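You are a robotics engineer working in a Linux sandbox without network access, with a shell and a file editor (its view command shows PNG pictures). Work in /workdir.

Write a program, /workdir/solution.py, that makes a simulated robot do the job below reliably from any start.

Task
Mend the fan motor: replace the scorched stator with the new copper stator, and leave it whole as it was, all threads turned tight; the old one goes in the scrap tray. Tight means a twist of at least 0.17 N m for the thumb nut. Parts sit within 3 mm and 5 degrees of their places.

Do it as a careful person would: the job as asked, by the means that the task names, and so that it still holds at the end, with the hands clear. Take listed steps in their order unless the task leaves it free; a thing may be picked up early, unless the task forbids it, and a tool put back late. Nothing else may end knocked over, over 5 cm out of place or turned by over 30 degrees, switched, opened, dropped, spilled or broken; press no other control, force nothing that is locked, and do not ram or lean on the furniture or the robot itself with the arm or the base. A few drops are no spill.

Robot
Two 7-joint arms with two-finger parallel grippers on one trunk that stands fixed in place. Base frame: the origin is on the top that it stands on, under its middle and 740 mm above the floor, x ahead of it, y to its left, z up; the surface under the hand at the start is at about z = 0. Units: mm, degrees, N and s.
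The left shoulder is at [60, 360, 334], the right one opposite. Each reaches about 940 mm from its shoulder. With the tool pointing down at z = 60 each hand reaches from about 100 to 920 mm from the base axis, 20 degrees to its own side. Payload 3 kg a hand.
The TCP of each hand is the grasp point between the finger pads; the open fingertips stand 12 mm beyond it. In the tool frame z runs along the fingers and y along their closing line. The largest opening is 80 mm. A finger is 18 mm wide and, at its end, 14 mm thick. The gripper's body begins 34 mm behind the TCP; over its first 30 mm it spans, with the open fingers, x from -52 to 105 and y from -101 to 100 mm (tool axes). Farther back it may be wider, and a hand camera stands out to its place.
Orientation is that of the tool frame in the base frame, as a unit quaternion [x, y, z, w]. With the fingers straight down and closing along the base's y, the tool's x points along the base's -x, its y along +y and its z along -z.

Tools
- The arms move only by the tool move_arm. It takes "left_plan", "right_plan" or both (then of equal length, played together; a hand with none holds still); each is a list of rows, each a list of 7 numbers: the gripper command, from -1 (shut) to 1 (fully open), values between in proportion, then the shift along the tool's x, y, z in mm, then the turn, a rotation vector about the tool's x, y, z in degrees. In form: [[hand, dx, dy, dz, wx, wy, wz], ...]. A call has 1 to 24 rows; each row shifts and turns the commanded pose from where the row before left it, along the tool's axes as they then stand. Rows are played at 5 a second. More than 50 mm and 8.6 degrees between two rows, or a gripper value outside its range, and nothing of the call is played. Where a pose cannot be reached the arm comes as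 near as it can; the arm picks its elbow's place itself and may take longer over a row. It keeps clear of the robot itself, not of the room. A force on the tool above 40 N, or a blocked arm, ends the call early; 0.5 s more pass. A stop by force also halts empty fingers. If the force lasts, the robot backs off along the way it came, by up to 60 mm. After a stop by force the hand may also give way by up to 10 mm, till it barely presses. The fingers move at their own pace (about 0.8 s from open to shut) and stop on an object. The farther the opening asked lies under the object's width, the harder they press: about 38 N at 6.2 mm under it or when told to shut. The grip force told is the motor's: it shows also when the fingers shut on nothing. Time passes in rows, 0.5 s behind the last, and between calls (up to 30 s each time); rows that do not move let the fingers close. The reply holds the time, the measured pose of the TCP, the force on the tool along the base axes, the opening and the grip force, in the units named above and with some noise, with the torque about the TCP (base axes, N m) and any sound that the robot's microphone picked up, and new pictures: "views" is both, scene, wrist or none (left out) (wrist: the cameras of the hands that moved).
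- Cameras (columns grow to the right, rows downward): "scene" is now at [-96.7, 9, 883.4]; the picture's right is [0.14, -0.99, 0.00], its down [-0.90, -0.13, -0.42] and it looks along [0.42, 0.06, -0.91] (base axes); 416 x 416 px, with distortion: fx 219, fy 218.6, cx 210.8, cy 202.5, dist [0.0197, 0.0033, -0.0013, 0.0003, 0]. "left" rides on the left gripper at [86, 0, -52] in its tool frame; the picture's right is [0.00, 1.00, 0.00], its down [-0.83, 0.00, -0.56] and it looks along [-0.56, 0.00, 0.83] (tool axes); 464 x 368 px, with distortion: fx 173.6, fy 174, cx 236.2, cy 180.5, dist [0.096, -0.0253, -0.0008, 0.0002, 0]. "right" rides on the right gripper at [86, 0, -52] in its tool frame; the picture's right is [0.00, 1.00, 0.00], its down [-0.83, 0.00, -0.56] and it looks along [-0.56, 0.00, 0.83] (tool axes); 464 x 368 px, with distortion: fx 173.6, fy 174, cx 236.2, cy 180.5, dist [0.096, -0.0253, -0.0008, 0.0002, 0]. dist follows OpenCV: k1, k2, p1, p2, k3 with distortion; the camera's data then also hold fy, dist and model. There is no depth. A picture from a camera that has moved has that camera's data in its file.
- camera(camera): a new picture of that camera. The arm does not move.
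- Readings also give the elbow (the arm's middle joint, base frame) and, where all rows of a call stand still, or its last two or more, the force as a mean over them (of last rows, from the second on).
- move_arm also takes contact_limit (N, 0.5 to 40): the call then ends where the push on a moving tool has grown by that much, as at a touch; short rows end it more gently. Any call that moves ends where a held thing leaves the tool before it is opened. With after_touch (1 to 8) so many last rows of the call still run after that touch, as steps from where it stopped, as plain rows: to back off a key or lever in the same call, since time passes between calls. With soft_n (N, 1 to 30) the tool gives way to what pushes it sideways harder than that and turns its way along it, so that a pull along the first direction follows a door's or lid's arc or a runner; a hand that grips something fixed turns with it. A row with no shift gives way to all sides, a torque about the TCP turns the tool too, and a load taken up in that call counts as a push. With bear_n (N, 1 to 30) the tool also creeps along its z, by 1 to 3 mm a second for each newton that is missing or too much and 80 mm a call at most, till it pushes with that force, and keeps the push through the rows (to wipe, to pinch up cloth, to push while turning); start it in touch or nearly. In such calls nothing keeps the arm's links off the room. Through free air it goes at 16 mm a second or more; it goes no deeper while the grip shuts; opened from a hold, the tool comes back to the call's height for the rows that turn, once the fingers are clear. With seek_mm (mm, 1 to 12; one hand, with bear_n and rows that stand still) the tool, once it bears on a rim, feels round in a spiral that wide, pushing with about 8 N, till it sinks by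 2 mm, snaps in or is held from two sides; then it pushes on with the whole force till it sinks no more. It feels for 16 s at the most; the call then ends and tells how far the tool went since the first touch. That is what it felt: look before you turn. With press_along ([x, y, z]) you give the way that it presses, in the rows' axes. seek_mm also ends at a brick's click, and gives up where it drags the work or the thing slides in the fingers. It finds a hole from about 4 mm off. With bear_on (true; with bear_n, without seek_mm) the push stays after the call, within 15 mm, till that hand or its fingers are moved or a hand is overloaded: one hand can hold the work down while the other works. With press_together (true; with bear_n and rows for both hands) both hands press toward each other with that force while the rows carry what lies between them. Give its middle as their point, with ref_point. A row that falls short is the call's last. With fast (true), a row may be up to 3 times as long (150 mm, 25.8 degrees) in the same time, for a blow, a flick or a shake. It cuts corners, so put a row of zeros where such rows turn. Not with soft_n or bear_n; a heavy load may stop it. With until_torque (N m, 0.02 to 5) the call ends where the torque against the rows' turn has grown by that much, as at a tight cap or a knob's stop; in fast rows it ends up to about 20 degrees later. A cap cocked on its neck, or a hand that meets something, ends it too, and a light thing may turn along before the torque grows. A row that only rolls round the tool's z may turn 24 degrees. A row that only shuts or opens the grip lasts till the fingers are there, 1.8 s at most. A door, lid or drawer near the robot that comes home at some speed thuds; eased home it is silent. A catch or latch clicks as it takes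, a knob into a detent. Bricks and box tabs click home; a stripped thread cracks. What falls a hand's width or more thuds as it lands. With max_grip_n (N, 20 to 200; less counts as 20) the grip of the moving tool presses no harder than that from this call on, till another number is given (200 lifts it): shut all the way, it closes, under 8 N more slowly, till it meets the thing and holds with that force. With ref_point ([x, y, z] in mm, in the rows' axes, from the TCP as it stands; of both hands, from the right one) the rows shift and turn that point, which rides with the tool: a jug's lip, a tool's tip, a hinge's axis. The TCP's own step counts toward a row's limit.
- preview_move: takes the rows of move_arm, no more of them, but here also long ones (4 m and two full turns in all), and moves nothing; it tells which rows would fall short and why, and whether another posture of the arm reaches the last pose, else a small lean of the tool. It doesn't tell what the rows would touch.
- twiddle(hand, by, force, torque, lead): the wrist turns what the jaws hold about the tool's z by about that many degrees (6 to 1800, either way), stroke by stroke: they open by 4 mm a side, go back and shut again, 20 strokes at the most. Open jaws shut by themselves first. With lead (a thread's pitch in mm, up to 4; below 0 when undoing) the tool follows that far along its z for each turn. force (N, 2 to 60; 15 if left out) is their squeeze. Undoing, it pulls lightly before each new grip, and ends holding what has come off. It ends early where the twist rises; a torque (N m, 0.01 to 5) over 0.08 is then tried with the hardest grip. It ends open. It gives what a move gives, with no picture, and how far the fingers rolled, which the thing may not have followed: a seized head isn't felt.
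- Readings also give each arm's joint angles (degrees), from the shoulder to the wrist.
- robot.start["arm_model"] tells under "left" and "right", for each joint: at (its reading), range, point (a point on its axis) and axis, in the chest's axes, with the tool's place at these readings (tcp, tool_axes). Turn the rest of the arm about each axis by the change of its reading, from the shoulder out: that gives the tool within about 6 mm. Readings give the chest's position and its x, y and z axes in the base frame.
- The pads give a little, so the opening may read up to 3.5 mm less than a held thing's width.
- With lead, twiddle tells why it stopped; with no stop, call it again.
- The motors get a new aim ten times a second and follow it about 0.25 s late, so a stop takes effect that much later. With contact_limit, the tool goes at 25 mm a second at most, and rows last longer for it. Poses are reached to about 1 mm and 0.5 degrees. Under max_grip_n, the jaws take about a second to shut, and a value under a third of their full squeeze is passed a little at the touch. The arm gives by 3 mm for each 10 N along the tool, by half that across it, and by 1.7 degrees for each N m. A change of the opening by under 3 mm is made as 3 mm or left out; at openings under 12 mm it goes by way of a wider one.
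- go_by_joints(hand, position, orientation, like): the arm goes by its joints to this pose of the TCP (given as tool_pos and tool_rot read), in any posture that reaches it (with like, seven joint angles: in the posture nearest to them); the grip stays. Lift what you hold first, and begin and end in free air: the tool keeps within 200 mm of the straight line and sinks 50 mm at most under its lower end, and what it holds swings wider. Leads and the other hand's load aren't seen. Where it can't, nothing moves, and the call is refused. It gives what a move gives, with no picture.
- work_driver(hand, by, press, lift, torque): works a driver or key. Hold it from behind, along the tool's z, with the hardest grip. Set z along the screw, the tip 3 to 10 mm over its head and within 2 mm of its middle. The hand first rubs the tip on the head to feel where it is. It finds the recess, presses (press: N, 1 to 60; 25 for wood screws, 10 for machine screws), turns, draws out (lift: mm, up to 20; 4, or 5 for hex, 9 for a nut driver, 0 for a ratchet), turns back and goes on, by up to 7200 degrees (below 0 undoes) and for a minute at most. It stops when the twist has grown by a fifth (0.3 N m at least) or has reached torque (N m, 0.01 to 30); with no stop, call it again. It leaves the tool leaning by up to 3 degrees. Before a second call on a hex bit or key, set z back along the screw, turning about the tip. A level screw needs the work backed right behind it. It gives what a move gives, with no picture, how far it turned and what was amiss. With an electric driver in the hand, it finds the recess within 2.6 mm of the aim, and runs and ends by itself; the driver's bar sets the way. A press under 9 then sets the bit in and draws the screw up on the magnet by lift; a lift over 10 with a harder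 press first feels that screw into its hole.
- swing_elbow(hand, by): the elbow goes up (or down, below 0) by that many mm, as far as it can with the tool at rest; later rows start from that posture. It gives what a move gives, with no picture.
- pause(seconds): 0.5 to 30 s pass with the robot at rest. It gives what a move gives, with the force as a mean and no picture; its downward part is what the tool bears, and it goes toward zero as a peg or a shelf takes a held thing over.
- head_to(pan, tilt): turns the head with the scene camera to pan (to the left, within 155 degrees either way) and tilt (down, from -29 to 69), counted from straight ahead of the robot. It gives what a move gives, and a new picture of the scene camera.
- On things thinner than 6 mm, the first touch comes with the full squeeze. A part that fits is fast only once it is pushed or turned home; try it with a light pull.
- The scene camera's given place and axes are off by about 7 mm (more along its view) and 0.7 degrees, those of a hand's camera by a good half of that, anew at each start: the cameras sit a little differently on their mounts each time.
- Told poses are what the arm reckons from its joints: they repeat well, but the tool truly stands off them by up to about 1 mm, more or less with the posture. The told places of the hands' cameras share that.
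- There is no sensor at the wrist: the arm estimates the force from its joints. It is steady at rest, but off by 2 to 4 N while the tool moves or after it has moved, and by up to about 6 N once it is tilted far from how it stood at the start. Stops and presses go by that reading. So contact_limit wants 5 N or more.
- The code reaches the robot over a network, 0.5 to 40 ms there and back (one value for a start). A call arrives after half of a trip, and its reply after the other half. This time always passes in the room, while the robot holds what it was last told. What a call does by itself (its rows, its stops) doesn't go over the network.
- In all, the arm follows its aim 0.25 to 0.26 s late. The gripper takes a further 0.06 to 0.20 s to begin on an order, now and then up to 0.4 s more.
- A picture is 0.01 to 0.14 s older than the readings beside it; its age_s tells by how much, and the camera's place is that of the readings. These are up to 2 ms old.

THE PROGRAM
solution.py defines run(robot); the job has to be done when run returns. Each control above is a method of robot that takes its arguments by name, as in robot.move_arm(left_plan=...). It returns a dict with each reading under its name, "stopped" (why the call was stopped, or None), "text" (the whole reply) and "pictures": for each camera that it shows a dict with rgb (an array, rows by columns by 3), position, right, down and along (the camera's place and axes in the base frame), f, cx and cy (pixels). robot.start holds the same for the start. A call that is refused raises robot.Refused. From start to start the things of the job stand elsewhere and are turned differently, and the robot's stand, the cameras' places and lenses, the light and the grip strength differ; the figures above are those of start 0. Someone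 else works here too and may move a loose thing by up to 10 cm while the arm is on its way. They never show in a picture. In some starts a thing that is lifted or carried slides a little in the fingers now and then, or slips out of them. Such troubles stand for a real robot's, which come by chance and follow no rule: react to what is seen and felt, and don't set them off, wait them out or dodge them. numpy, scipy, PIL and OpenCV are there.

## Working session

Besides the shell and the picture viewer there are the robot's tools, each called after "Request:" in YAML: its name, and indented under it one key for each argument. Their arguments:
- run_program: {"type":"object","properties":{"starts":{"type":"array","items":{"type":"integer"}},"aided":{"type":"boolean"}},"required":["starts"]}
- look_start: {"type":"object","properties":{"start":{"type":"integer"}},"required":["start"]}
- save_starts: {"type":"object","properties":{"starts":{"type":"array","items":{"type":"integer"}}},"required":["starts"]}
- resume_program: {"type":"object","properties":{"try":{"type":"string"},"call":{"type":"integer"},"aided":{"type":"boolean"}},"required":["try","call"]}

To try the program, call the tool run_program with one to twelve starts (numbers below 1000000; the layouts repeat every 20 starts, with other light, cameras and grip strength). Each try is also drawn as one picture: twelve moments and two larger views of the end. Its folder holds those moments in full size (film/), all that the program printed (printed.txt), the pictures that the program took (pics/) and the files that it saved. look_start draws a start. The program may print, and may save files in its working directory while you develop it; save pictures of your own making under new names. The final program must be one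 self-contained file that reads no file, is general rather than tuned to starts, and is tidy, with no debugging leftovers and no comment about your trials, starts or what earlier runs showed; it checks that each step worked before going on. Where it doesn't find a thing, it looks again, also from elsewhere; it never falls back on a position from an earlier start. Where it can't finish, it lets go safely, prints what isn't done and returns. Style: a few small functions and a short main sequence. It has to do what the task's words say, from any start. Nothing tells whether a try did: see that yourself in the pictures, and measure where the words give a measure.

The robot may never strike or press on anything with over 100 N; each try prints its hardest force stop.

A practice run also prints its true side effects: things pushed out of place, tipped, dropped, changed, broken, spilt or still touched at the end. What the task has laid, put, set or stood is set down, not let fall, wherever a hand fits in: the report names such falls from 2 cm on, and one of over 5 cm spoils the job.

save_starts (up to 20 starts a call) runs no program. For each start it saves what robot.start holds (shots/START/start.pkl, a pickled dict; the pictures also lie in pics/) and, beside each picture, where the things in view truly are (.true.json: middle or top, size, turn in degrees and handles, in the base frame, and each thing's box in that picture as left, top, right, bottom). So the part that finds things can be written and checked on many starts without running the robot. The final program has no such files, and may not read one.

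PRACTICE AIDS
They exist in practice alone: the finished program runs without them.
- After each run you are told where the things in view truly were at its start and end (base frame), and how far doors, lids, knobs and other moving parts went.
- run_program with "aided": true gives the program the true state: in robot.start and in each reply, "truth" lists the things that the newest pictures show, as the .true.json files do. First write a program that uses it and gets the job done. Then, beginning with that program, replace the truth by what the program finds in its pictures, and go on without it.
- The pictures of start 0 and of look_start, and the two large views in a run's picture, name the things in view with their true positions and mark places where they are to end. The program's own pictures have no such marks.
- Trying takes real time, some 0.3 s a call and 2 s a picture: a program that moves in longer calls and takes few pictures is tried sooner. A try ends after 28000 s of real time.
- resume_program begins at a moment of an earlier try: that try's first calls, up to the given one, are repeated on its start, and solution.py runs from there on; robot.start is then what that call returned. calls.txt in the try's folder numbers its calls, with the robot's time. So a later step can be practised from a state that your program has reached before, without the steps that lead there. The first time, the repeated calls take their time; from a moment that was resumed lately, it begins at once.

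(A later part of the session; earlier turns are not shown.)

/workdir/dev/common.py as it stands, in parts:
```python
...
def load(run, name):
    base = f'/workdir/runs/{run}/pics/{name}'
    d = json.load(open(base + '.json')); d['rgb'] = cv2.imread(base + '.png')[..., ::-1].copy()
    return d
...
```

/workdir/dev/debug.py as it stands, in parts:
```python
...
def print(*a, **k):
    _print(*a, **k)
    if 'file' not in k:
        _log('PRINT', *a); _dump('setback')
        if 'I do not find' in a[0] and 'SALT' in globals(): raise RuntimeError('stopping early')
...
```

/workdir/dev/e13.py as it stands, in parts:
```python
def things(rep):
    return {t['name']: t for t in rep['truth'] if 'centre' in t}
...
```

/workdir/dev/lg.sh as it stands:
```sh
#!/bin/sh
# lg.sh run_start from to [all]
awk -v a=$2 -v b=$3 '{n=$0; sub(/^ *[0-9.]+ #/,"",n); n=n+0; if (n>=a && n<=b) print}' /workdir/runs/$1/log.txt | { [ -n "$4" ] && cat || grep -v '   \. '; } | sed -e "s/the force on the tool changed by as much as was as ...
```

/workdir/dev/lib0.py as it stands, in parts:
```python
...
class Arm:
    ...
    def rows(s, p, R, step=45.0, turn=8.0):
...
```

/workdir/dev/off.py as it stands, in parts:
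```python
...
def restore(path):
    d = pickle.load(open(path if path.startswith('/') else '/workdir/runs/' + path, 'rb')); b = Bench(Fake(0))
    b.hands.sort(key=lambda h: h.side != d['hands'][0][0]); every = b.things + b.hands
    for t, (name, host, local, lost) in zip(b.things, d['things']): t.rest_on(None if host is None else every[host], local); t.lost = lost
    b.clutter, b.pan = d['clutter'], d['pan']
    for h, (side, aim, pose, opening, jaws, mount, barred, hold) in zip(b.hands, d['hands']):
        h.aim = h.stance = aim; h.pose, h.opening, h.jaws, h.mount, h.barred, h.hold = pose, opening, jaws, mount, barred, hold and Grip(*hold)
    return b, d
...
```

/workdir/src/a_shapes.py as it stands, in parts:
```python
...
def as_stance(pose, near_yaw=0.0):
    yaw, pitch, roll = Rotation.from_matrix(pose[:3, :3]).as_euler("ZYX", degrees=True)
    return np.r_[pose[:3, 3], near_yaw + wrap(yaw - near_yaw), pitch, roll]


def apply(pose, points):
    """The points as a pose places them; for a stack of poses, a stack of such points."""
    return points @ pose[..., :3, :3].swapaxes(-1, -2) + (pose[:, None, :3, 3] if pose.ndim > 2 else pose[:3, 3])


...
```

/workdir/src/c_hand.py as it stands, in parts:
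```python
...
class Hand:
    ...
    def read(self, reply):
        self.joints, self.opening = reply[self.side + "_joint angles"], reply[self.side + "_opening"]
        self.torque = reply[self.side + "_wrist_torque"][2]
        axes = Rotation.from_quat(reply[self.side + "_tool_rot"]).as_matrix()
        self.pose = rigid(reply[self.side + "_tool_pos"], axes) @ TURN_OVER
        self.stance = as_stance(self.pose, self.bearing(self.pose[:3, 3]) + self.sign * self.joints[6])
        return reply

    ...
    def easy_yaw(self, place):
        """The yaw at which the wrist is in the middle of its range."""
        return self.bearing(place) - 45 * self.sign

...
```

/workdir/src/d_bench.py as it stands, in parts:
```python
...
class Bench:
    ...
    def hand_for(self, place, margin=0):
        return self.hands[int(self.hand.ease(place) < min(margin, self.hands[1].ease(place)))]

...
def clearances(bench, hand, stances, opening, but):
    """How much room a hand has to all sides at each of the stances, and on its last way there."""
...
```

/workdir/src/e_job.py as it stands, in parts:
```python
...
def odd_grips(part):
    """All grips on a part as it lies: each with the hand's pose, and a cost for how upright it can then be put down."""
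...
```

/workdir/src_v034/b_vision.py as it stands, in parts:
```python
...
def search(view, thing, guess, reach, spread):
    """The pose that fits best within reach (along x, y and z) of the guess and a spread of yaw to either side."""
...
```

```bash
cd /workdir; W=170 dev/lg.sh 037_start38 0 250 | tail -50; echo; W=200 dev/lg.sh 037_start57 385 412 all
```

```text
 8.9 #5 pick_out leaflet True [0.94 0.5 ] [583.9 252. 133.1 -95.1 0. 60.5] -
 8.9 #5 pick_out scrap tray True [0.88] [288.7 -69.8 0.1 -90.3 -0. 0. ] -
 8.9 #5 pick_out motor True [0.48 0.15 0.22] [228.3 135.4 0. -65.1 -0. -0. ] err [-0.7 -0.6 0. ] yaw -0.1 tilt 0
 8.9 #5 pick_out rotor block True [0.76 0.27 0.28] [359.3 370.1 -0. -89.7 0. 0. ] -
 8.9 #5 pick_out new stator True [0.66 0.56 0.56] [ 413.2 75.1 -0. -118.6 0. -0. ] err [-3.8 -1.9 -0. ] yaw 10.4 tilt 0
 12.5 #6 survey right [('leaflet' [584.0 252.0 -95.0]) ('scrap tray' [289.0 -70.0 -90.0]) ('motor' [228.0 135.0 -65.0]) ('rotor block' [359.0 370.0 -90.0]) ('new stator' 
 12.5 #6 STEP make_room [] cpu 2
 22.8 #10 spot motor True [0.47 0.47] [228. 136.9 4.8 -65. ] err [-1. 0.8 4.8] yaw -0.0 tilt 0
 28.4 #12 spot motor True [0.5 0.5] [229. 133.7 -0.3 -65.1] err [ 1.1 -2. -0.3] yaw -0.1 tilt 0
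 33.8 #14 spot motor True [0.48 0.48] [233.6 140.5 1.5 -64.8] err [4.5 3.4 1.5] yaw 0.2 tilt 0
 43.8 #19 spot motor True [0.57] [231.6 139.5 4.1 -65.6] err [2. 3.7 4.1] yaw -0.6 tilt 0
 47.5 #21 spot motor True [0.4 0.47] [224.7 140.5 5. -64. ] err [-3.3 3.6 5. ] yaw 1.0 tilt 0
 47.5 #21 mount right [ 2.74 -3.74 9.84 -0.08 -0.16 0.46]
 54.5 #23 spot motor True [0.83] [228.9 136.5 1.8 -65.5] err [-0.1 0.5 1.8] yaw -0.5 tilt 0
 62.1 #26 spot rotor block True [0.97] [360. 370.5 3.1 -90.6] err [-0. 0.5 3.1] yaw -0.6 tilt 0
 68.2 #28 spot new stator True [0.71 0.71] [ 417. 76.8 1.9 -129.9] err [-0. -0.2 1.9] yaw -0.9 tilt 0
 78.2 #33 spot scrap tray True [0.88] [289.3 -69.1 1.8 -90.4] err [-0.7 0.9 1.8] yaw -0.4 tilt 0
 78.2 #33 STEP take_off ['thumb nut'] cpu 15
 78.2 #33 range [ 2. 237.]
 85.7 #37 spot motor True [0.68] [229. 135.3 1. -65.5] err [ 0. -0.7 1. ] yaw -0.5 tilt 0
 89.7 #40 spot motor True [0.64] [229.5 135.4 1.6 -65.4] err [ 0.5 -0.6 1.6] yaw -0.4 tilt 0
 178.1 #97 inhand thumb nut fit 0.84 seen [ -0. -0.4 -14.6 -0. 0.1 -0. ] kept [ 0. 0. -16. 0. 0. 0.] err [ 0.3 -0. 0.4] yaw 0.0 tilt 0
 189.6 #104 inhand thumb nut fit 0.87 seen [ 0.3 -0.2 -14.3 0. -1.1 -0. ] kept [ 0. 0. -16. 0. 0. 0.] err [0.3 0.2 1.1] yaw 0.0 tilt 0
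 194.3 #107 lower True [ 0.3 0.7 1.4 0.2 -0.3 -0.2]
 197.5 #110 spot thumb nut True [0.89] [364.2 201.2 1.4 165. ] err [0.2 1.2 1.4] yaw 0.0 tilt 0
 197.5 #110 STEP take_off ['thumb nut'] cpu 16
 197.5 #110 range [ -5. 230.]
 212.7 #119 spot motor True [0.61] [229.1 136.7 1. -65.1] err [0.1 0.7 1. ] yaw -0.1 tilt 0
 216.7 #122 spot motor True [0.58] [228.7 137.2 1.8 -65.1] err [-0.3 1.2 1.8] yaw -0.1 tilt 0
 304.8 #179 inhand thumb nut fit 0.69 seen [ -0.3 -0.4 -15.4 -0. 1.3 -0. ] kept [ 0. 0. -16. 0. 0. 0.] err [0.3 0.9 2.3] yaw 0.0 tilt 0
 310.7 #183 inhand thumb nut fit 0.87 seen [ 0.5 -0.2 -15.7 0. -1.9 -0. ] kept [ 0. 0. -16. 0. 0. 0.] err [1.1 0.3 2.9] yaw 0.0 tilt 0
 315.2 #186 lower True [-0.6 0.8 2.6 0.2 0. 0.1]
 318.1 #189 spot thumb nut True [0.89] [338.4 261.7 1.4 150. ] err [-0.6 0.7 1.4] yaw 0.0 tilt 0
 318.1 #189 STEP stow ['bracket'] cpu 18
 324.9 #194 spot motor True [0.67] [229.5 134.3 2.9 -65.8] err [0.5 0.3 2.9] yaw -0.8 tilt 0
 328.9 #197 spot motor True [0.44 0.44] [229.1 135.4 1. -66.5] err [0.1 1.4 1. ] yaw -1.5 tilt 0
 336.8 #200 inhand bracket fit 0.53 seen [ 1.3 0. -33.3 -0. -2. 0. ] kept [ 0.4 0. -35.4 0. 0. 0. ] err [-0.1 1.4 0.6] yaw -1.3 tilt 0
 347.3 #206 inhand bracket fit 0.61 seen [ 1.7 0.2 -32.2 -0. -2.8 -0. ] kept [ 0.4 0. -35.4 0. 0. 0. ] err [-0.1 1.1 1.1] yaw -1.0 tilt 0
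 352.0 #209 lower True [-0.1 0.4 1.4 -0. -0.2 -0.3]
 355.0 #212 spot bracket True [0.72] [451.7 -55.6 3.5 105.6] err [-0.3 1.4 2.8] yaw -0.4 tilt 0
 355.0 #212 STEP fit ['rotor' 'rotor block' 2.0 0] cpu 24
 367.4 #220 ODD bracket 26 [452.0 -56.0 54.0 15.0 0.0 0.0] o 25.6 rest 0
 368.1 #221 inhand bracket fit 0.62 seen [ 0.9 0. -51.6 -89.9 -0.1 1.4] kept [ -0.2 -0. -50.8 -90. 0. 0. ] err [-0.2 0.2 2.8] yaw -0.7 tilt 0
 376.2 #228 lower True [ 0.2 0.4 3.5 -0.1 -0.2 -0. ]
 378.4 #230 LOST bracket at [317.0 149.0 -1.0]
 400.2 #243 locate bracket 4 70 None [491.5 -94.9 3.2 105.0 -0.0 -0.0] fit 0.83 err [-0.5 1.1 2.5] yaw -1.0 tilt 0
 400.2 #243 locate bracket 4 25 None [491.5 -95.0 3.2 105.0 -0.0 -0.0] fit 0.83 err [-0.5 1. 2.5] yaw -1.0 tilt 0
 400.2 #243 FOUND bracket None [316.0 149.0 26.0] tilt 0 fit 0.83 err [-0.5 1. 2.5] yaw -1.0 tilt 0
 439.1 #250 ODD bracket 26 [492.0 -95.0 54.0 195.0 0.0 0.0] o 25.6 rest 0

 647.6 #385 r move 24 [287.1 91.8 114.7 -175.4 -0.1 -0.1] o 21.6 F [0.0 1.2 0.0] Tz -0.18 q [18 20 42 135 -26 32 -102] 
 649.5 #386 r move 7 [330.1 28.5 151.3 -144.0 0.0 0.3] o 21.6 F [0.1 1.5 1.8] Tz -0.09 q [-2 10 56 142 -15 33 -149] 
 651.1 #387 r move 5 [330.1 28.4 220.4 -144.0 0.0 0.3] o 21.6 F [-0.7 0.1 0.8] Tz -0.09 q [-5 -6 61 140 8 43 -166] 
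 653.4 #388 r go_b 0 {'hand': 'right'} [330.6 28.9 220.6 -143.5 -0.0 0.1] o 21.6 F [0.8 1.1 0.9] Tz -0.05 q [46 -3 8 140 0 42 -161] 
 655.0 #389 r move 5 [331.5 28.8 150.3 -144.0 -0.0 0.1] o 21.6 F [1.6 0.6 1.2] Tz -0.02 q [46 5 8 142 -1 31 -159] 
 655.7 #390 r move 1 pic [331.4 28.9 150.4 -144.0 -0.0 0.1] o 21.6 F [1.7 0.7 1.2] Tz -0.03 q [46 5 8 142 -1 31 -159] 
 655.7 #390 spot motor True [0.62] [ 318. 24.3 0.4 -148.1] err [ 0. -0.7 0.4] yaw -0.1 tilt 0
 656.6 #391 r move 1 pic [331.4 28.9 150.4 -144.0 -0.0 0.1] o 21.6 F [1.6 0.5 1.1] Tz -0.02 q [46 5 8 142 -1 31 -159] 
 656.6 #391 inhand thumb nut fit 0.73 seen [ -0.3 0.2 -14.3 0. 2.5 0. ] kept [ 0.3 0. -16. 0. 0. 0. ] err [1.2 1.7 0.4] yaw 0.0 tilt 0
 658.2 #392 r move 5 [358.5 50.0 130.5 -143.6 -3.3 -0.3] o 21.6 F [0.5 0.8 0.4] Tz -0.02 q [45 13 8 134 -1 35 -162] 
 660.2 #393 r move 10 cl [358.6 50.2 120.2 -143.6 -3.3 -0.3] o 21.6 F [-0.4 1.0 3.0] Tz -0.07 q [45 15 8 134 -1 33 -161] ["stopped in row 7: TOUCH
 661.4 #394 r move 5 cl [358.8 50.5 120.2 -143.6 -3.7 -0.2] o 21.6 F [0.2 -0.8 3.1] Tz -0.12 q [44 15 8 133 -1 34 -161] ["stopped in row 3: TOUCH
 661.4 #394 lower True [ 0.1 0.3 4.6 -0.2 -0.2 -0.2]
 664.8 #395 r move 10 {'bear_n': 4} [358.8 50.3 120.1 -18.4 -3.9 -0.3] o 21.6 F [0.1 0.4 3.1] Tz -0.03 q [80 15 -24 136 5 28 70] 
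 665.7 #396 r move 1 [358.9 50.2 119.0 -18.4 -3.9 -0.3] o 33.6 F [-0.9 0.7 0.5] Tz 0.05 q [80 15 -24 136 5 28 70] ['heard: thud']
 666.8 #397 r move 3 [358.0 49.7 149.3 -18.4 -3.9 -0.3] o 33.6 F [0.3 0.9 0.5] Tz -0.22 q [81 11 -26 136 2 32 72] 
 666.8 #397 range [-19. 216.]
 672.3 #399 r move 24 [358.5 49.6 150.0 147.8 -1.0 -0.2] o 33.6 F [-0.3 0.2 -0.3] Tz -0.08 q [58 10 -4 136 3 33 -96] 
 675.0 #400 r move 11 [358.5 49.2 166.4 -143.4 0.0 0.0] o 33.6 F [0.7 -0.3 0.6] Tz -0.1 q [49 8 4 135 -1 36 -161] 
 675.7 #401 r move 1 pic [358.8 49.4 166.3 -143.5 -0.1 -0.0] o 33.6 F [0.4 -0.7 1.7] Tz -0.09 q [49 8 4 135 -1 36 -161] 
 675.7 #401 spot motor True [0.55] [ 317. 24. -0.2 -148.2] err [-1. -1. -0.2] yaw -0.2 tilt 0
 676.6 #402 r move 1 [357.6 49.6 150.9 -143.5 -0.1 -0.0] o 33.6 F [1.7 0.4 0.6] Tz 0.04 q [49 10 4 136 -1 34 -161] 
 679.0 #403 r move 9 cl [357.4 49.7 115.8 -143.5 -0.1 -0.0] o 33.6 F [1.3 -0.6 1.3] Tz 0.07 q [52 14 1 136 0 29 -161] 
 679.7 #404 r move 1 pic [357.4 49.7 115.9 -143.5 -0.1 -0.0] o 33.6 F [1.3 -0.6 1.3] Tz 0.07 q [52 14 1 136 0 29 -161] 
 679.7 #404 spot motor True [0.5] [ 316.4 23.7 0. -148. ] err [-1.6 -1.3 0. ] yaw -0.0 tilt 0
 680.6 #405 r move 1 [357.3 49.7 115.9 -143.5 -0.1 -0.0] o 33.6 F [1.2 -0.6 1.3] Tz 0.07 q [52 14 1 136 0 29 -161] 
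 681.4 #406 r move 1 [357.3 49.7 115.9 -143.5 -0.1 -0.0] o 33.6 F [1.4 -0.6 1.3] Tz 0.07 q [52 14 1 136 0 29 -161] 
 682.7 #407 r move 1 grip [356.6 48.7 116.5 -144.0 -0.1 -0.0] o 0.0 F [-1.6 -0.8 3.6] Tz -0.04 q [52 14 1 136 0 29 -161] 
 683.8 #408 r move 1 [357.1 49.4 116.1 -144.0 -0.1 -0.0] o 34.0 F [0.3 0.3 1.7] Tz -0.02 q [52 14 1 136 0 29 -161] 
 683.8 #408 PRINT Trying again: the fingers did not close on the thumb nut.
 684.9 #409 r move 2 [357.3 49.1 149.6 -144.0 0.0 0.0] o 34.0 F [0.7 -1.5 1.5] Tz -0.15 q [51 10 2 136 0 33 -161] 
 690.2 #410 r move 24 [269.2 -0.8 331.5 104.7 0.0 -0.2] o 34.0 F [0.3 0.2 0.7] Tz -0.13 q [60 -22 0 142 0 60 -44] 
 691.3 #411 r move 3 [269.4 -0.8 399.4 104.5 0.1 -0.1] o 34.0 F [0.6 1.1 0.8] Tz -0.07 q [59 -25 0 134 0 70 -44] 
 694.3 #412 r go_b 0 {'hand': 'right'} [468.0 -468.5 744.8 30.0 -0.2 -0.2] o 34.0 F [0.1 1.4 1.6] Tz 0.0 q [51 -1 -64 52 -1 127 -44] 
```

View /workdir/runs/037_start57/film.png

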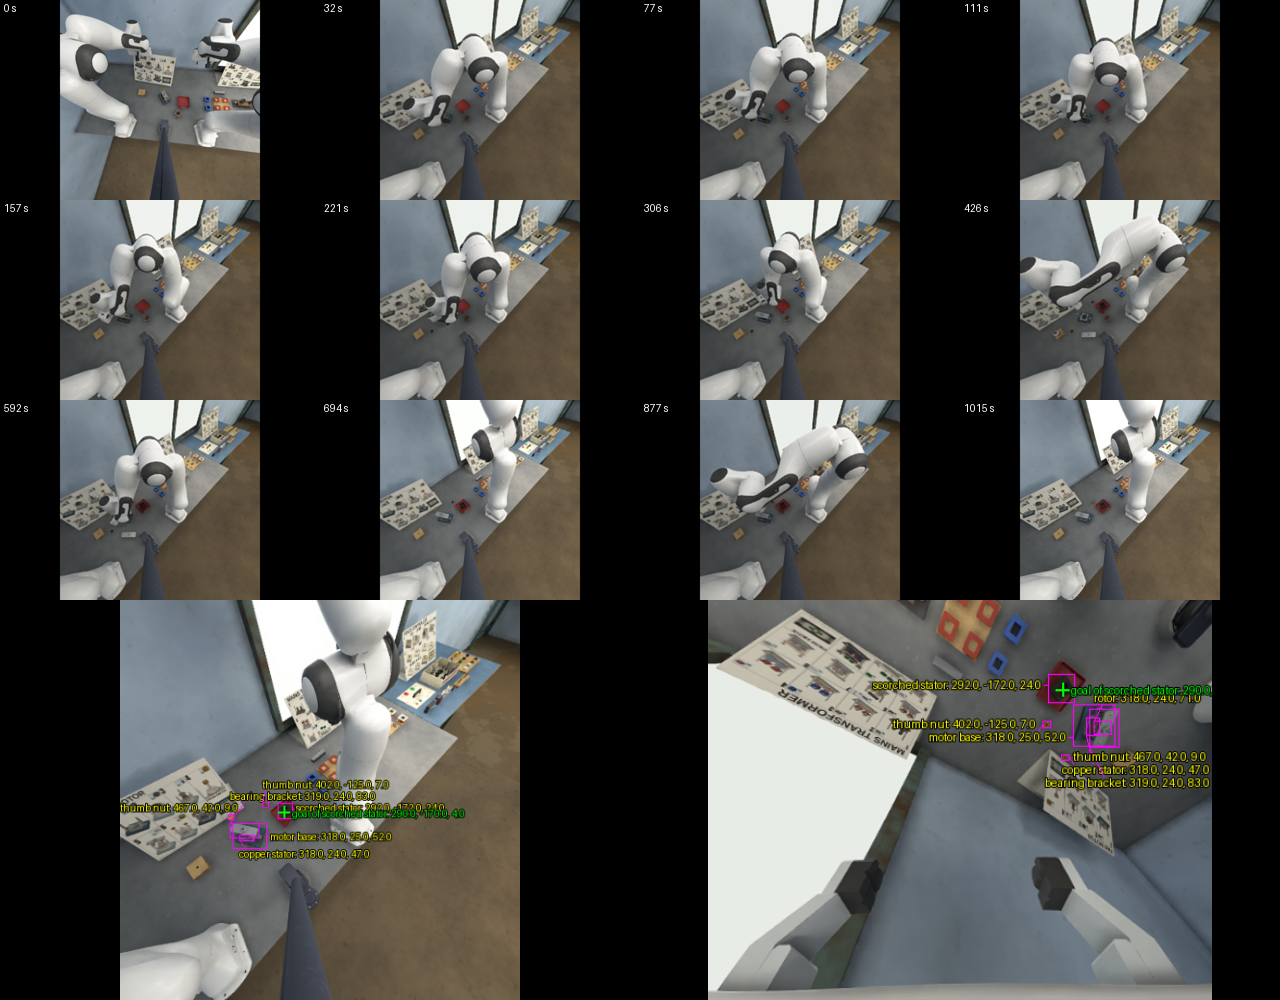

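```bash
cd /workdir; W=200 dev/lg.sh 037_start57 370 392; echo; grep -h -A0 'lower' runs/03[567]_start*/log.txt | awk '{print}' | wc -l; python3 - <<'E'
import re,glob
for f in sorted(glob.glob('/workdir/runs/03[3-7]_start*/log.txt')):
    L=open(f).read().split('\n'); step=None; out=[]
    for i,l in enumerate(L):
        if ' STEP ' in l: step=l
        if 'lower ' in l and step and 'screw_on' in step and 'bear_n\': 4' in L[i+1]:
            v=re.findall(r'-?\d+\.\d*',l.split('[')[1])
            st=eval(re.search(r'\} (\[.*?\])',L[i+1]).group(1))
            st0=eval(re.search(r'\} (\[.*?\])',L[i-1]).group(1))
            out.append('%s/%.1f p%.0f%s'%(v[2],st[2]-st0[2],st[4],' THUD' if 'thud' in L[i+2] else ''))
    print(f.split('/')[3],out)
E
```

```text
 627.4 #370 spot motor True [0.65] [ 318.1 24. 0.2 -148.3] err [ 0.1 -1. 0.2] yaw -0.3 tilt 0
 627.4 #370 STEP screw_on ['thumb nut'] cpu 37
 634.0 #375 spot thumb nut True [0.89] [ 299.9 180.1 0.7 -135. ] err [-1.1 -0.9 0.7] yaw 0.0 tilt 0
 637.7 #378 spot thumb nut True [0.84] [ 300.1 179.8 0.7 -135. ] err [-0.9 -1.2 0.7] yaw 0.0 tilt 0
 640.3 #381 inhand thumb nut fit 0.82 seen [ 0.6 -0.3 -15.9 0. -0.9 -0. ] kept [ 0.3 0. -16. 0. 0. 0. ] err [-1.5 -1.6 0.7] yaw 0.0 tilt 0
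 641.3 #382 range [-19. 216.]
 655.7 #390 spot motor True [0.62] [ 318. 24.3 0.4 -148.1] err [ 0. -0.7 0.4] yaw -0.1 tilt 0
 656.6 #391 inhand thumb nut fit 0.73 seen [ -0.3 0.2 -14.3 0. 2.5 0. ] kept [ 0.3 0. -16. 0. 0. 0. ] err [1.2 1.7 0.4] yaw 0.0 tilt 0

679
033_start11 []
033_start12 []
033_start13 []
033_start14 []
033_start17 []
033_start19 []
033_start2 []
033_start4 ['0.9/-1.0 p-2', '1.2/-0.7 p-2']
034_start11 ['-0./-0.8 p-0', '-0.9/-0.7 p0']
034_start12 ['-0.2/-0.7 p-3', '-0.3/-0.7 p0']
034_start13 ['2.4/-2.8 p-3', '4.6/-1.2 p-2']
034_start14 []
034_start15 []
034_start17 ['-0.1/-0.5 p-0', '0.8/-0.9 p0']
034_start19 []
034_start2 ['-0.7/-0.8 p-0', '-0.6/-0.5 p0']
035_start22 ['0.2/-0.8 p0', '0.7/-1.0 p-0']
035_start24 ['0.3/-0.7 p0', '0.2/-0.8 p-0']
035_start25 ['-0.5/-0.9 p-0', '-0.4/-0.6 p-0', '0.1/-0.5 p-3']
035_start26 ['-0.9/-0.5 p-0', '0.7/-0.8 p-0']
035_start27 ['3.5/-4.1 p-4', '0.4/-0.6 p-0']
035_start30 ['-0.7/-0.5 p0', '-1.4/-0.7 p1']
035_start32 ['-0.2/-0.4 p0', '0.8/-0.9 p-0']
035_start33 ['0.5/-0.9 p-0', '3./-3.1 p0']
035_start34 ['0.3/-0.4 p-2', '-0.5/-0.8 p0']
035_start36 ['2.2/-2.7 p0', '0.3/-0.7 p-0']
035_start37 ['4.8/-3.9 p-4', '4.8/-3.3 p-4']
035_start39 []
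036_start20 ['-0.2/-0.6 p-0', '-0.2/-0.9 p0']
036_start21 ['-0.2/-0.9 p0', '-0.3/-0.8 p0']
036_start23 ['0.2/-1.0 p-0', '4.8/-3.8 p-2']
036_start28 ['-0.7/-0.9 p-0', '-0.5/-0.7 p0']
036_start29 ['-0.4/-0.9 p0', '0.8/-0.6 p0']
036_start31 ['-0.3/-0.6 p0', '-0.5/-0.9 p0']
036_start35 ['4.1/-3.9 p-4', '-0.5/-0.6 p-0']
036_start38 ['-0.5/-0.5 p0', '-0.1/-0.9 p0']
036_start45 ['0.3/-0.7 p0', '0.9/-0.7 p-0']
036_start57 []
036_start59 []
036_start79 ['5.5/-0.9 p-3', '4.8/-1.7 p-2']
037_start38 ['-0.4/-0.5 p0', '2.1/-0.7 p0']
037_start39 []
037_start40 ['0.1/-0.8 p-0', '-1.7/-0.9 p-0']
037_start43 ['-1.1/-0.6 p0', '-0.8/-0.5 p-1']
037_start46 ['-0.4/-1.0 p-0', '-0.8/-0.7 p-0']
037_start50 ['-0.6/-0.7 p-2', '0.1/-0.7 p-1']
037_start52 []
037_start57 ['4.6/-0.1 p-4 THUD']
037_start59 ['3.1/-2.5 p0']
037_start77 ['-0.7/-0.6 p0', '-0.4/-0.7 p-0']
037_start79 []
037_start99 []
```

```bash
cd /workdir; cat > dev/t64.py <<'E'
import re,glob,sys,numpy as np
np.set_printoptions(suppress=True,precision=1,linewidth=200)
name=sys.argv[1]; rows=[]
for f in sorted(glob.glob('/workdir/runs/03[3-9]_start*/log.txt')+glob.glob('/workdir/runs/04*_start*/log.txt')):
    L=open(f).read().split('\n'); prev=None; step=None
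    for i,l in enumerate(L):
        if ' STEP ' in l: step=l.split()[3]; prev=None
        if ' grip' in l or "max_grip_n" in l: prev=None
        if 'ODD' in l: prev='odd'
        if 'inhand '+name in l and prev!='odd':
            g=[np.array(s.split(),float) for s in re.findall(r'\[(.*?)\]',l)]
            fit=float(re.search(r'fit (\S+)',l).group(1)); tilt=l.split('tilt')[-1].strip()
            if prev is not None and len(g)>2 and len(prev[1])>2:
                d=g[0]-prev[1][0]; de=g[2]-prev[1][2]
                low=next((x for x in L[i:i+12] if ' lower ' in x),'')
                rows.append((f.split('/')[3],step,prev[0],fit,d[[0,2,4]],g[2],tilt,re.sub(r'\s+',' ',low.split('lower')[-1])))
            prev=(fit,g)
print(len(rows))
D=np.array([r[4] for r in rows]); print('mean',D.mean(0),'sd',D.std(0))
for r in rows:
    if abs(r[4][2])>float(sys.argv[2]) or abs(r[4][1])>float(sys.argv[3]) or r[6] not in('0','0.0'): print(*r)
E
python3 dev/t64.py 'thumb nut' 2.6 2
```

```text
161
mean [-0.1  0.1  0.3] sd [0.6 0.6 2. ]
033_start11 take_off 0.91 0.91 [ 0.  -0.2  0. ] [0.2 0.1 0. ] 1  True [ 0.1 -0.2 -0.1 -0.2 -0. -0.2]
033_start4 screw_on 0.92 0.81 [-0.7  0.9  2.7] [-0.1  0.1 -0.5] 1  True [-0.3 1.1 0.9 -0.3 0.3 0.1]
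034_start11 take_off 0.91 0.9 [ 0.  -0.1  0. ] [ 1.4 -0.3 -0. ] 1  True [ 0.5 -0.6 0.1 0.1 -0.5 0.1]
034_start11 take_off 0.81 0.86 [ 0.9 -0.6 -3. ] [0.4 0.3 1.6] 0  True [ 0.4 0.4 1.6 -0.2 -0.1 -0.1]
034_start11 screw_on 0.92 0.83 [-0.4 -0.1  1.7] [ 0.4  0.9 -0.5] 1  True [-0.2 -0.1 -0.9 -0. 0.1 0. ]
034_start12 take_off 0.8 0.91 [ 0.9  0.3 -3.3] [-0.2 -0.   0.2] 1  True [-0.2 -0.3 0.2 0.1 -0.3 -0. ]
034_start12 screw_on 0.91 0.85 [-1.  -0.8  3.5] [-1.   0.2 -0.1] 1  True [ 0.2 0. -0.2 -0.1 -0. -0. ]
034_start13 screw_on 0.84 0.78 [-0.7  1.3  3. ] [1.5 1.4 0.5] 1  True [ 0.1 0.4 2.4 0.1 -0. 0. ]
034_start13 screw_on 0.83 0.74 [-0.5  0.8  2.1] [0.9 1.3 0.8] 1  True [ 0.1 -0.2 4.6 0.1 0.1 0.1]
034_start14 take_off 0.88 0.87 [ 0.6 -0.1 -1.8] [ 0.1 -0.5  1.9] 1  True [ 0.6 0.6 1.6 -0. 0.1 -0.1]
034_start2 take_off 0.84 0.82 [-0.1  0.1  0.7] [ 0.2 -0.6  0.8] 1  True [-0.1 -0.9 0.5 0. 0.1 0.1]
035_start24 take_off 0.76 0.9 [ 0.9 -0.3 -2.9] [-0.6  0.1  0.4] 0  True [ 0.3 0.1 0.9 0.1 -0.2 0.3]
035_start25 take_off 0.76 0.91 [ 0.8 -0.3 -2.8] [ 0.1 -0.1  0.3] 0  True [ 0.1 -0.4 0.9 -0. -0.2 0.4]
035_start25 screw_on 0.93 0.84 [-0.8  0.3  3. ] [-0.5 -0.6 -0.2] 0  True [-0.2 -0.6 -0.4 -0.1 -0.1 0.2]
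035_start25 screw_on 0.71 0.91 [ 0.9 -0.5 -3.1] [-0.2 -0.1  0.5] 0  True [ 0.4 -0.1 0.8 -0.1 0.1 0.1]
035_start25 screw_on 0.87 0.82 [-1.   0.9  3.5] [-0.1  0.8 -0.4] 1  True [ 0.8 0.4 0.1 0.2 0.2 -0.2]
035_start26 screw_on 0.92 0.86 [-0.8  0.1  2.9] [-0.  -0.1 -0.4] 0  True [ 0. -0.5 0.7 0.2 0. 0. ]
035_start27 screw_on 0.87 0.76 [-1.1  0.6  3.6] [0.1 0.9 1. ] 0  True [ 0.2 0.3 3.5 0.2 -0.2 -0.1]
035_start27 screw_on 0.88 0.87 [-0.7  0.3  2.9] [0.5 0.7 1.2] 0  True [-0.2 0.9 0.4 -0. -0. 0. ]
035_start32 take_off 0.71 0.8 [ 0.9 -0.3 -2.8] [-3.1  1.9  1.2] 0  True [ 0.3 0.2 1.5 -0.3 0.3 0.1]
035_start33 screw_on 0.92 0.78 [-0.5 -0.9  1.8] [0.5 0.8 0.1] 1  True [ 0. -0.1 3. 0.1 -0. 0.1]
035_start34 take_off 0.88 0.87 [ 1.  -1.3 -2.8] [0.3 2.4 2.5] 1  True [ 0. -0.2 1.2 -0.2 -0. -0.1]
035_start36 screw_on 0.91 0.81 [-0.6 -0.5  2.1] [0.2 0.  0.3] 1  True [-0. -0.1 2.2 -0.1 0.1 -0.1]
035_start37 take_off 0.74 0.84 [ 0.6 -0.3 -2.3] [ 0.1 -0.1  0.7] 1  True [-0.2 -0.1 0.8 0.3 0. -0.1]
035_start37 take_off 0.71 0.88 [ 0.8 -0.7 -2.8] [-0.5  0.   1.3] 0  True [ 0. 0. 1.1 -0.1 -0.1 0. ]
035_start37 screw_on 0.89 0.75 [-1.2 -0.8  3.8] [0.3 0.3 3. ] 1  True [-0.1 -0.1 4.8 0.1 0.2 -0.2]
035_start37 screw_on 0.87 0.81 [-1.   1.   3.4] [-0.1 -0.1  0.8] 0  True [ 0.5 0.1 4.8 -0. 0.1 0.1]
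036_start20 take_off 0.72 0.85 [ 0.2  0.7 -0.8] [ 0.8 -0.4 -1.5] 1  True [-0.6 0.4 -0.6 0.1 0.3 0.2]
036_start20 screw_on 0.86 0.83 [-0.8  0.2  2.8] [1.  0.8 1.1] 0  True [ 1.1 0.3 -0.2 -0.3 -0.2 -0.1]
036_start21 take_off 0.79 0.9 [ 0.3 -0.5 -1. ] [-0.6  0.3 -0.2] 1  True [-0.2 0.1 0. 0.1 -0. 0.2]
036_start23 take_off 0.76 0.86 [ 1.4 -1.  -4.4] [-0.2 -0.5  1.5] 0  True [ 0.1 -0. 1. 0. 0.1 -0.1]
036_start23 take_off 0.75 0.84 [ 1.  -1.4 -3.4] [-1.6 -0.2  0.3] 0  True [ 0.4 0.2 -1.3 0.2 -0.2 0. ]
036_start23 screw_on 0.83 0.72 [-0.2  0.1  0.6] [0.3 0.9 1.3] 1  True [-0.3 0.4 0.2 0.1 0. -0. ]
036_start28 take_off 0.88 0.85 [ 0.7 -0.2 -2. ] [-0.6  0.3  2.2] 1  True [ 0. 0.1 1.9 0.1 0.1 -0. ]
036_start29 screw_on 0.85 0.75 [-1.3  0.3  4.5] [-0.3 -1.3  0.4] 0  True [-0.4 -0.4 -0.4 0.2 0. 0.3]
036_start31 screw_on 0.79 0.75 [-0.8 -0.1  2.8] [ 0.9  0.5 -0. ] 0  True [-0.1 0.6 -0.3 -0.1 0.1 0. ]
036_start35 screw_on 0.9 0.74 [-1.   1.2  3.6] [ 1.2  0.9 -0.4] 0  True [ 0.1 0.1 4.1 0.2 -0. 0.1]
036_start38 screw_on 0.91 0.71 [-0.8  0.1  2.9] [0.1 0.5 1. ] 0  True [ 0.3 -0.7 -0.1 0.1 -0.1 0.1]
036_start57 take_off 0.8 0.89 [ 0.1 -0.3 -0.6] [-0.6  0.7  1.2] 1  True [0. 0. 1.3 0.1 0.1 0.4]
036_start79 take_off 0.91 0.93 [-0.3  0.1  0.9] [1.5 0.1 0.4] 1  True [ 0.2 0.2 0.4 0. 0. -0.1]
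036_start79 screw_on 0.88 0.81 [-0.8  1.3  3.2] [ 0.8  2.  -0.2] 0  True [ 0.3 0.4 5.5 -0.1 0. 0.1]
037_start38 take_off 0.69 0.87 [ 0.8 -0.3 -3.2] [1.1 0.3 2.9] 0  True [-0.6 0.8 2.6 0.2 0. 0.1]
037_start40 take_off 0.75 0.93 [ 1.1  0.6 -3.7] [ 0.4 -0.3  0.3] 0  True [-0.1 0.5 1.2 -0. -0. 0.3]
037_start40 screw_on 0.92 0.83 [-1.  -0.3  3.3] [ 0.  -0.7  1. ] 1  True [ 0.3 -0. 0.1 0.1 -0.1 -0.1]
037_start40 screw_on 0.9 0.81 [-1.1 -0.1  3.6] [-0.4 -1.4 -0.4] 0  True [ 0.1 -0.8 -1.7 0.1 0. 0.2]
037_start43 take_off 0.78 0.87 [ 1.2 -0.7 -3.6] [0.2 0.3 0.6] 0  True [ 0.1 -0.1 0.7 0. -0.1 0.1]
037_start46 take_off 0.84 0.87 [-0.2  0.4  0.9] [-3.   0.3  0.7] 1  True [0.5 0.4 0.9 0.5 0.1 0.2]
037_start46 screw_on 0.9 0.88 [-0.7  0.   2.9] [-0.2  0.1 -0.3] 0  True [-0.1 -0.6 -0.4 0. 0. -0.1]
037_start50 take_off 0.88 0.81 [ 0.   0.  -0.4] [-0.1 -1.   0.4] 1  True [ 0.2 0.3 0.1 0. 0.2 -0.1]
037_start50 screw_on 0.86 0.82 [-0.7  0.7  2.8] [0.3 0.7 0.6] 0  True [ 0.8 1.1 -0.6 -0.2 0.3 -0.1]
037_start52 take_off 0.76 0.83 [ 1.  -1.1 -2.8] [-1.5  1.9  1.7] 0  True [ 0.2 -0.7 1.5 0.2 0. 0.1]
037_start52 take_off 0.77 0.89 [ 0.9 -1.2 -3.1] [-0.2  0.1  0.3] 0  True [ 0.1 0.4 0.8 -0. -0.1 0.1]
037_start57 screw_on 0.82 0.73 [-0.9  1.6  3.4] [1.2 1.7 0.4] 0  True [ 0.1 0.3 4.6 -0.2 -0.2 -0.2]
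037_start77 screw_on 0.91 0.75 [-0.9  0.3  3.2] [ 0.2  0.6 -0.1] 2  True [ 1.3 0.7 -0.7 0.1 0.1 -0.1]
```

```bash
cd /workdir; for n in bracket rotor 'new stator' 'scorched stator' collar; do echo "## $n"; python3 dev/t64.py "$n" 2.0 1.5 | grep -v ' [01]  True' | cut -c1-150 | head -14;  python3 dev/t64.py "$n" 2.0 1.5 | awk 'NR>2' | python3 -c "
import sys,re
for l in sys.stdin:
    d=[float(x) for x in re.search(r'\[(.*?)\]',l).group(1).split()]
    if abs(d[1])>1.5 or abs(d[2])>2: print('   ',l.strip()[:130])
" | head -14; done
```

```text
## bracket
79
mean [ 0.1 -0.2 -0. ] sd [0.2 1.1 0.2]
    036_start28 fit 0.74 0.79 [ 0.1 -2.7 -0.2] [0.  1.4 3. ] 0  True [ 0.1 -0. -0.4 0. -0.1 -0.1]
    036_start29 fit 0.61 0.52 [-0.2 -6.4  0.2] [-0.6  0.5  7.6] 0  True [ 0.5 0.4 -0. -0.2 -0.3 0. ]
    037_start59 fit 0.82 0.75 [ 0.3 -5.9 -0.2] [-0.7  0.3  5.9] 0  True [ 0.3 0.3 -0.7 -0.1 0.1 0.2]
## rotor
78
mean [ 0.2 -0.  -0.1] sd [1.2 0.5 0.8]
    034_start12 fit 0.45 0.54 [-2.6  2.2  1.7] [-2.8  0.3 -1.3] 0  True [-2.8 -0.2 -2.2 -0.3 -0.5 0.7]
    035_start26 fit 0.48 0.62 [ 3.1 -1.7 -2.1] [-0.4  0.8 -0.1] 1  True [-0.2 -0. 0.6 0.1 -0.1 0.1]
    036_start79 fit 0.51 0.63 [-4.1 -0.3  2.8] [1.2 0.3 0.8] 0  True [-0. 0.3 -0.8 0. 0.7 -0.2]
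    037_start40 fit 0.46 0.6 [ 3.1 -0.3 -2.1] [-0.2  1.2  0.4] 0  True [-0.6 -0.2 -0.4 0. -0.2 -0.2]
## new stator
47
mean [-0.1 -0.3  0.2] sd [0.4 1.5 0.8]
034_start17 fit 0.59 0.16 [-0.9 -9.4  1.4] [ 0.9 -0.5  5.7] 9  True [ 0. -0.8 8.9 0.1 -0.4 0.1]
035_start22 fit 0.75 0.61 [-1.2 -2.6  2.5] [-0.5  1.3  1.6] 2  True [-0.2 0.4 -1.2 0. 0. 0.1]
036_start45 fit 0.55 0.67 [-0.6 -1.   1.5] [0.1 1.1 0.8] 2  True [-0.2 0.7 -0.6 0.2 0. 0.2]
037_start50 fit 0.77 0.71 [-1.6 -2.   3.4] [0.4 0.4 2.5] 5  True [ 0. 0.4 0.1 -0.2 -0.2 0.3]
    034_start17 fit 0.59 0.16 [-0.9 -9.4  1.4] [ 0.9 -0.5  5.7] 9  True [ 0. -0.8 8.9 0.1 -0.4 0.1]
    035_start22 fit 0.75 0.61 [-1.2 -2.6  2.5] [-0.5  1.3  1.6] 2  True [-0.2 0.4 -1.2 0. 0. 0.1]
    037_start50 fit 0.77 0.71 [-1.6 -2.   3.4] [0.4 0.4 2.5] 5  True [ 0. 0.4 0.1 -0.2 -0.2 0.3]
## scorched stator
45
mean [-0.2 -0.1  0.3] sd [0.5 0.7 0.8]
033_start4 scrap 0.4 0.9 [-2.7 -3.8  4.8] [-1.  -1.7  4.4] 5  True [ 0.2 0.7 0.3 -0. -0. 0. ]
036_start29 scrap 0.44 0.84 [-1.3 -2.   2.6] [ 0.1 -2.   3.1] 2  True [ 0.8 -0.2 1.4 0.3 0.2 -0.1]
    033_start4 scrap 0.4 0.9 [-2.7 -3.8  4.8] [-1.  -1.7  4.4] 5  True [ 0.2 0.7 0.3 -0. -0. 0. ]
    036_start29 scrap 0.44 0.84 [-1.3 -2.   2.6] [ 0.1 -2.   3.1] 2  True [ 0.8 -0.2 1.4 0.3 0.2 -0.1]
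## collar
4
mean [-0.3  0.2  1.2] sd [0.3 0.8 1.3]
034_start12 fit_collar 0.86 0.68 [-0.2  1.1  0.9] [0.1 0.4 0.1] 180  True [-0. 0.4 -5.6 0.2 0.3 0. ]
034_start17 fit_collar 0.79 0.8 [-0.8  0.3  3.4] [ 0.3  0.  -1.6] 180  True [ 0. -0.1 -6.2 -0. -0.1 -0. ]
    034_start17 fit_collar 0.79 0.8 [-0.8  0.3  3.4] [ 0.3  0.  -1.6] 180  True [ 0. -0.1 -6.2 -0. -0.1 -0. ]
```

```bash
cd /workdir; cat > dev/t65.py <<'E'
exec(open('/workdir/dev/off.py').read())
b,d=restore('037_start57/nogrip_0439.pkl'); part=b.things[d['part']]
print(as_stance(part.pose), part.middle, 'leaflet', as_stance(b.leaflet.pose), apply(inv(b.leaflet.pose), part.middle))
print([ (t['name'],t.get('centre'),t.get('size'),t.get('yaw'),t.get('tilt')) for t in d['truth'] if 'leaf' in t['name'] or 'nut' in t['name']])
hand=b.hand_for(part.middle)
opts=list(odd_grips(part)); print(len(opts))
st=np.array([as_stance(p,hand.easy_yaw(p[:3,3])) for g,p,c in opts])
room=clearances(b,hand,st,37,part); print(np.sort(room)[-10:]); print(st[np.argsort(room)[-5:]])
b.leaflet.lost=True
room=clearances(b,hand,st,37,part); print(np.sort(room)[-10:])
E
python3 dev/t65.py; python3 - <<'E'
import pickle,numpy as np
from PIL import Image
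d=pickle.load(open('/workdir/runs/037_start57/loc25_0439.pkl','rb'))
ims=[v[0]['rgb'] for v in d['views']][-4:]
Image.fromarray(np.vstack([np.hstack(ims[:2]),np.hstack(ims[2:])])).resize((1392,1104)).save('/workdir/dev/o.png')
E
```

```text
[465.9  41.4   0.3   0.    0.    0. ] [465.9  41.4   7.4] leaflet [564.4 158.  132.4 -95.9  -0.   60.5] [ 126.2 -151.2   13.3]
[('thumb nut', [467.0, 42.0, 9.0], [24.0, 24.0, 14.0], -79.0, 16), ('thumb nut', [402.0, -125.0, 7.0], [24.0, 24.0, 14.0], 155.0, 0), ('fan motor leaflet', [588.0, 162.0, 133.0], [420.0, 193.0, 265.0], -97.0, 0)]
3600
[0. 0. 0. 0. 0. 0. 0. 0. 0. 0.]
[[467.5  35.3  19.8 -75.   -5.    0. ]
 [469.   35.9  19.8 -60.   -5.    0. ]
 [470.3  36.9  19.8 -45.   -5.    0. ]
 [471.3  38.2  19.8 -30.   -5.   -0. ]
 [472.   39.7  19.8 -15.   -5.    0. ]]
[36. 36. 36. 36. 36. 36. 36. 36. 36. 36.]
```

View /workdir/dev/o.png

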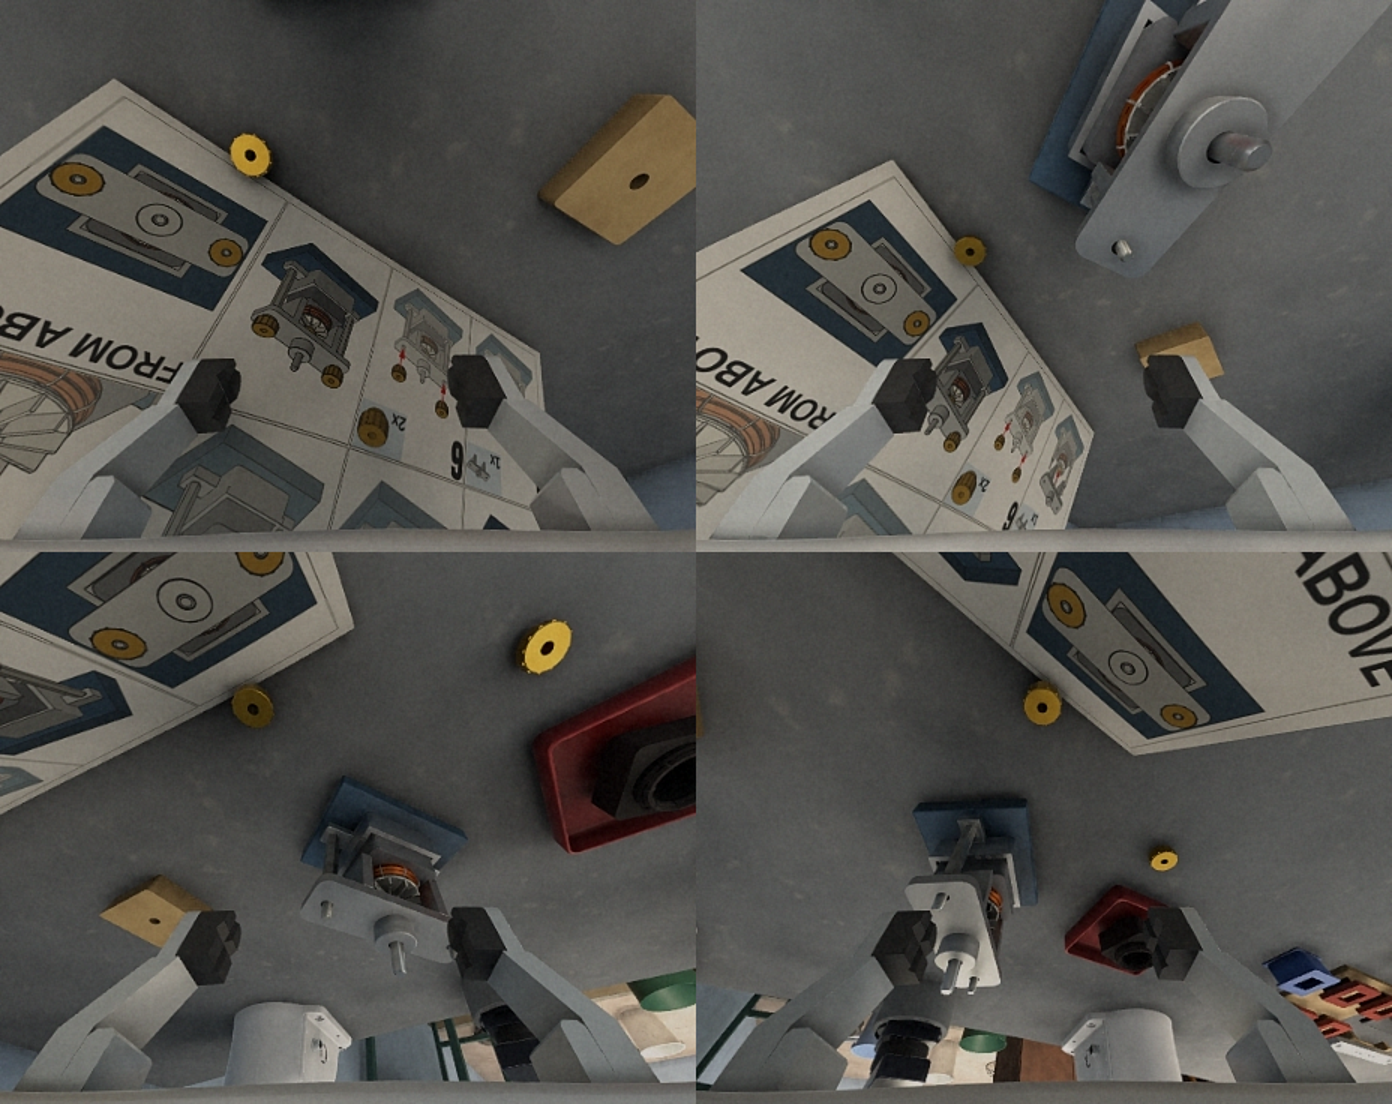

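```bash
cd /workdir; cp -r src src_v037; for s in 39 59 79 99; do W=200 dev/lg.sh 037_start$s 0 75 | grep 'survey\|STEP\|spot motor\|range' | tail -7; echo; done; cat dev/t61.py
```

```text
 14.2 #6 STEP make_room [] cpu 4
 76.9 #34 spot motor True [0.28 0.83] [ 47.4 168. -0.3 -18.7] err [ 0.4 1.1 -0.3] yaw 0.3 tilt 0
 126.7 #59 spot motor True [0.66] [ 47.3 168. -0.8 -18.9] err [ 0.3 1. -0.8] yaw 0.1 tilt 0
 130.7 #62 spot motor True [0.63] [ 47.1 168.3 -0.5 -18.9] err [ 0.1 1.3 -0.5] yaw 0.1 tilt 0
 140.6 #68 spot motor True [0.52] [ 66.7 134.3 -0.1 -12.9] err [ 0.7 -0.7 -0.1] yaw -1.9 tilt 0
 140.6 #68 STEP take_off ['thumb nut'] cpu 13
 140.6 #68 range [180. 280.]

 101.1 #45 spot motor True [0.74] [ 46.7 167.9 -0.2 -18.9] err [-0.3 0.9 -0.2] yaw 0.1 tilt 0
 105.1 #48 spot motor True [0.74] [ 46.7 168. -0.4 -18.9] err [-0.3 1. -0.4] yaw 0.1 tilt 0
 115.2 #54 spot motor True [0.75] [ 63.4 136.6 -0.4 -25.9] err [-0.6 0.6 -0.4] yaw 0.1 tilt 0
 115.2 #54 STEP take_off ['thumb nut'] cpu 10
 115.2 #54 range [164. 234.]
 142.6 #64 range [164. 234.]
 179.7 #75 range [164. 234.]

 13.8 #6 STEP make_room [] cpu 3
 65.7 #30 spot motor True [0.82] [ 46.8 166.6 -0.2 -18.7] err [-0.2 -0.4 -0.2] yaw 0.3 tilt 0
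 129.2 #60 spot motor True [0.69] [ 47.5 167.1 -0.5 -18.9] err [ 0.5 0.1 -0.5] yaw 0.1 tilt 0
 133.4 #63 spot motor True [0.65] [ 47.6 167.3 -0.4 -18.8] err [ 0.6 0.3 -0.4] yaw 0.2 tilt 0
 143.4 #69 spot motor True [0.45 0.68] [ 64.1 134.8 -0.6 -25.9] err [ 1.1 -0.2 -0.6] yaw 0.1 tilt 0
 143.4 #69 STEP take_off ['thumb nut'] cpu 13
 143.4 #69 range [164. 244.]

 14.3 #6 survey right [('leaflet' [474.0 165.0 -89.0]) ('scrap tray' [232.0 -110.0 -90.0]) ('motor' [43.0 173.0 -19.0]) ('rotor block' [304.0 326.0 -90.0]) ('new stator' [144.0 5.0 -65.0])]
 14.3 #6 STEP make_room [] cpu 4
 64.8 #30 spot motor True [0.54 0.84] [ 47.5 166.8 -0.5 -18.7] err [ 0.5 -0.2 -0.5] yaw 0.3 tilt 0
 134.2 #73 spot motor True [0.64] [ 47.2 167.5 -1. -18.8] err [ 0.2 0.5 -1. ] yaw 0.2 tilt 0

exec(open('/workdir/dev/off.py').read())
b = from_truth(19); b.hands.sort(key=lambda hand: -min(hand.ease(t.pose[:3, 3]) for t in (b.motor, b.block))); b.pan=-45
def employ(bench, hand): return hand
def shift(bench, hand, thing, place, yaws):
    thing.local = place
    print(as_stance(place), [np.ptp(stroke_range(b, hand, n.pose)) for n in b.nuts])
p0 = b.motor.local
for dx,dy,dyaw in [(0,0,0),(-1,0,0),(1,1,0),(0,-1,.5),(-1,-1,-.5),(10,0,0),(0,10,0),(0,0,20),(0,0,-20), (10,10,40)]:
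    b.motor.local = frame(dx,dy)@spun(p0,dyaw); b.home=None
    print((dx,dy,dyaw), end=' '); make_room(b); print()
```

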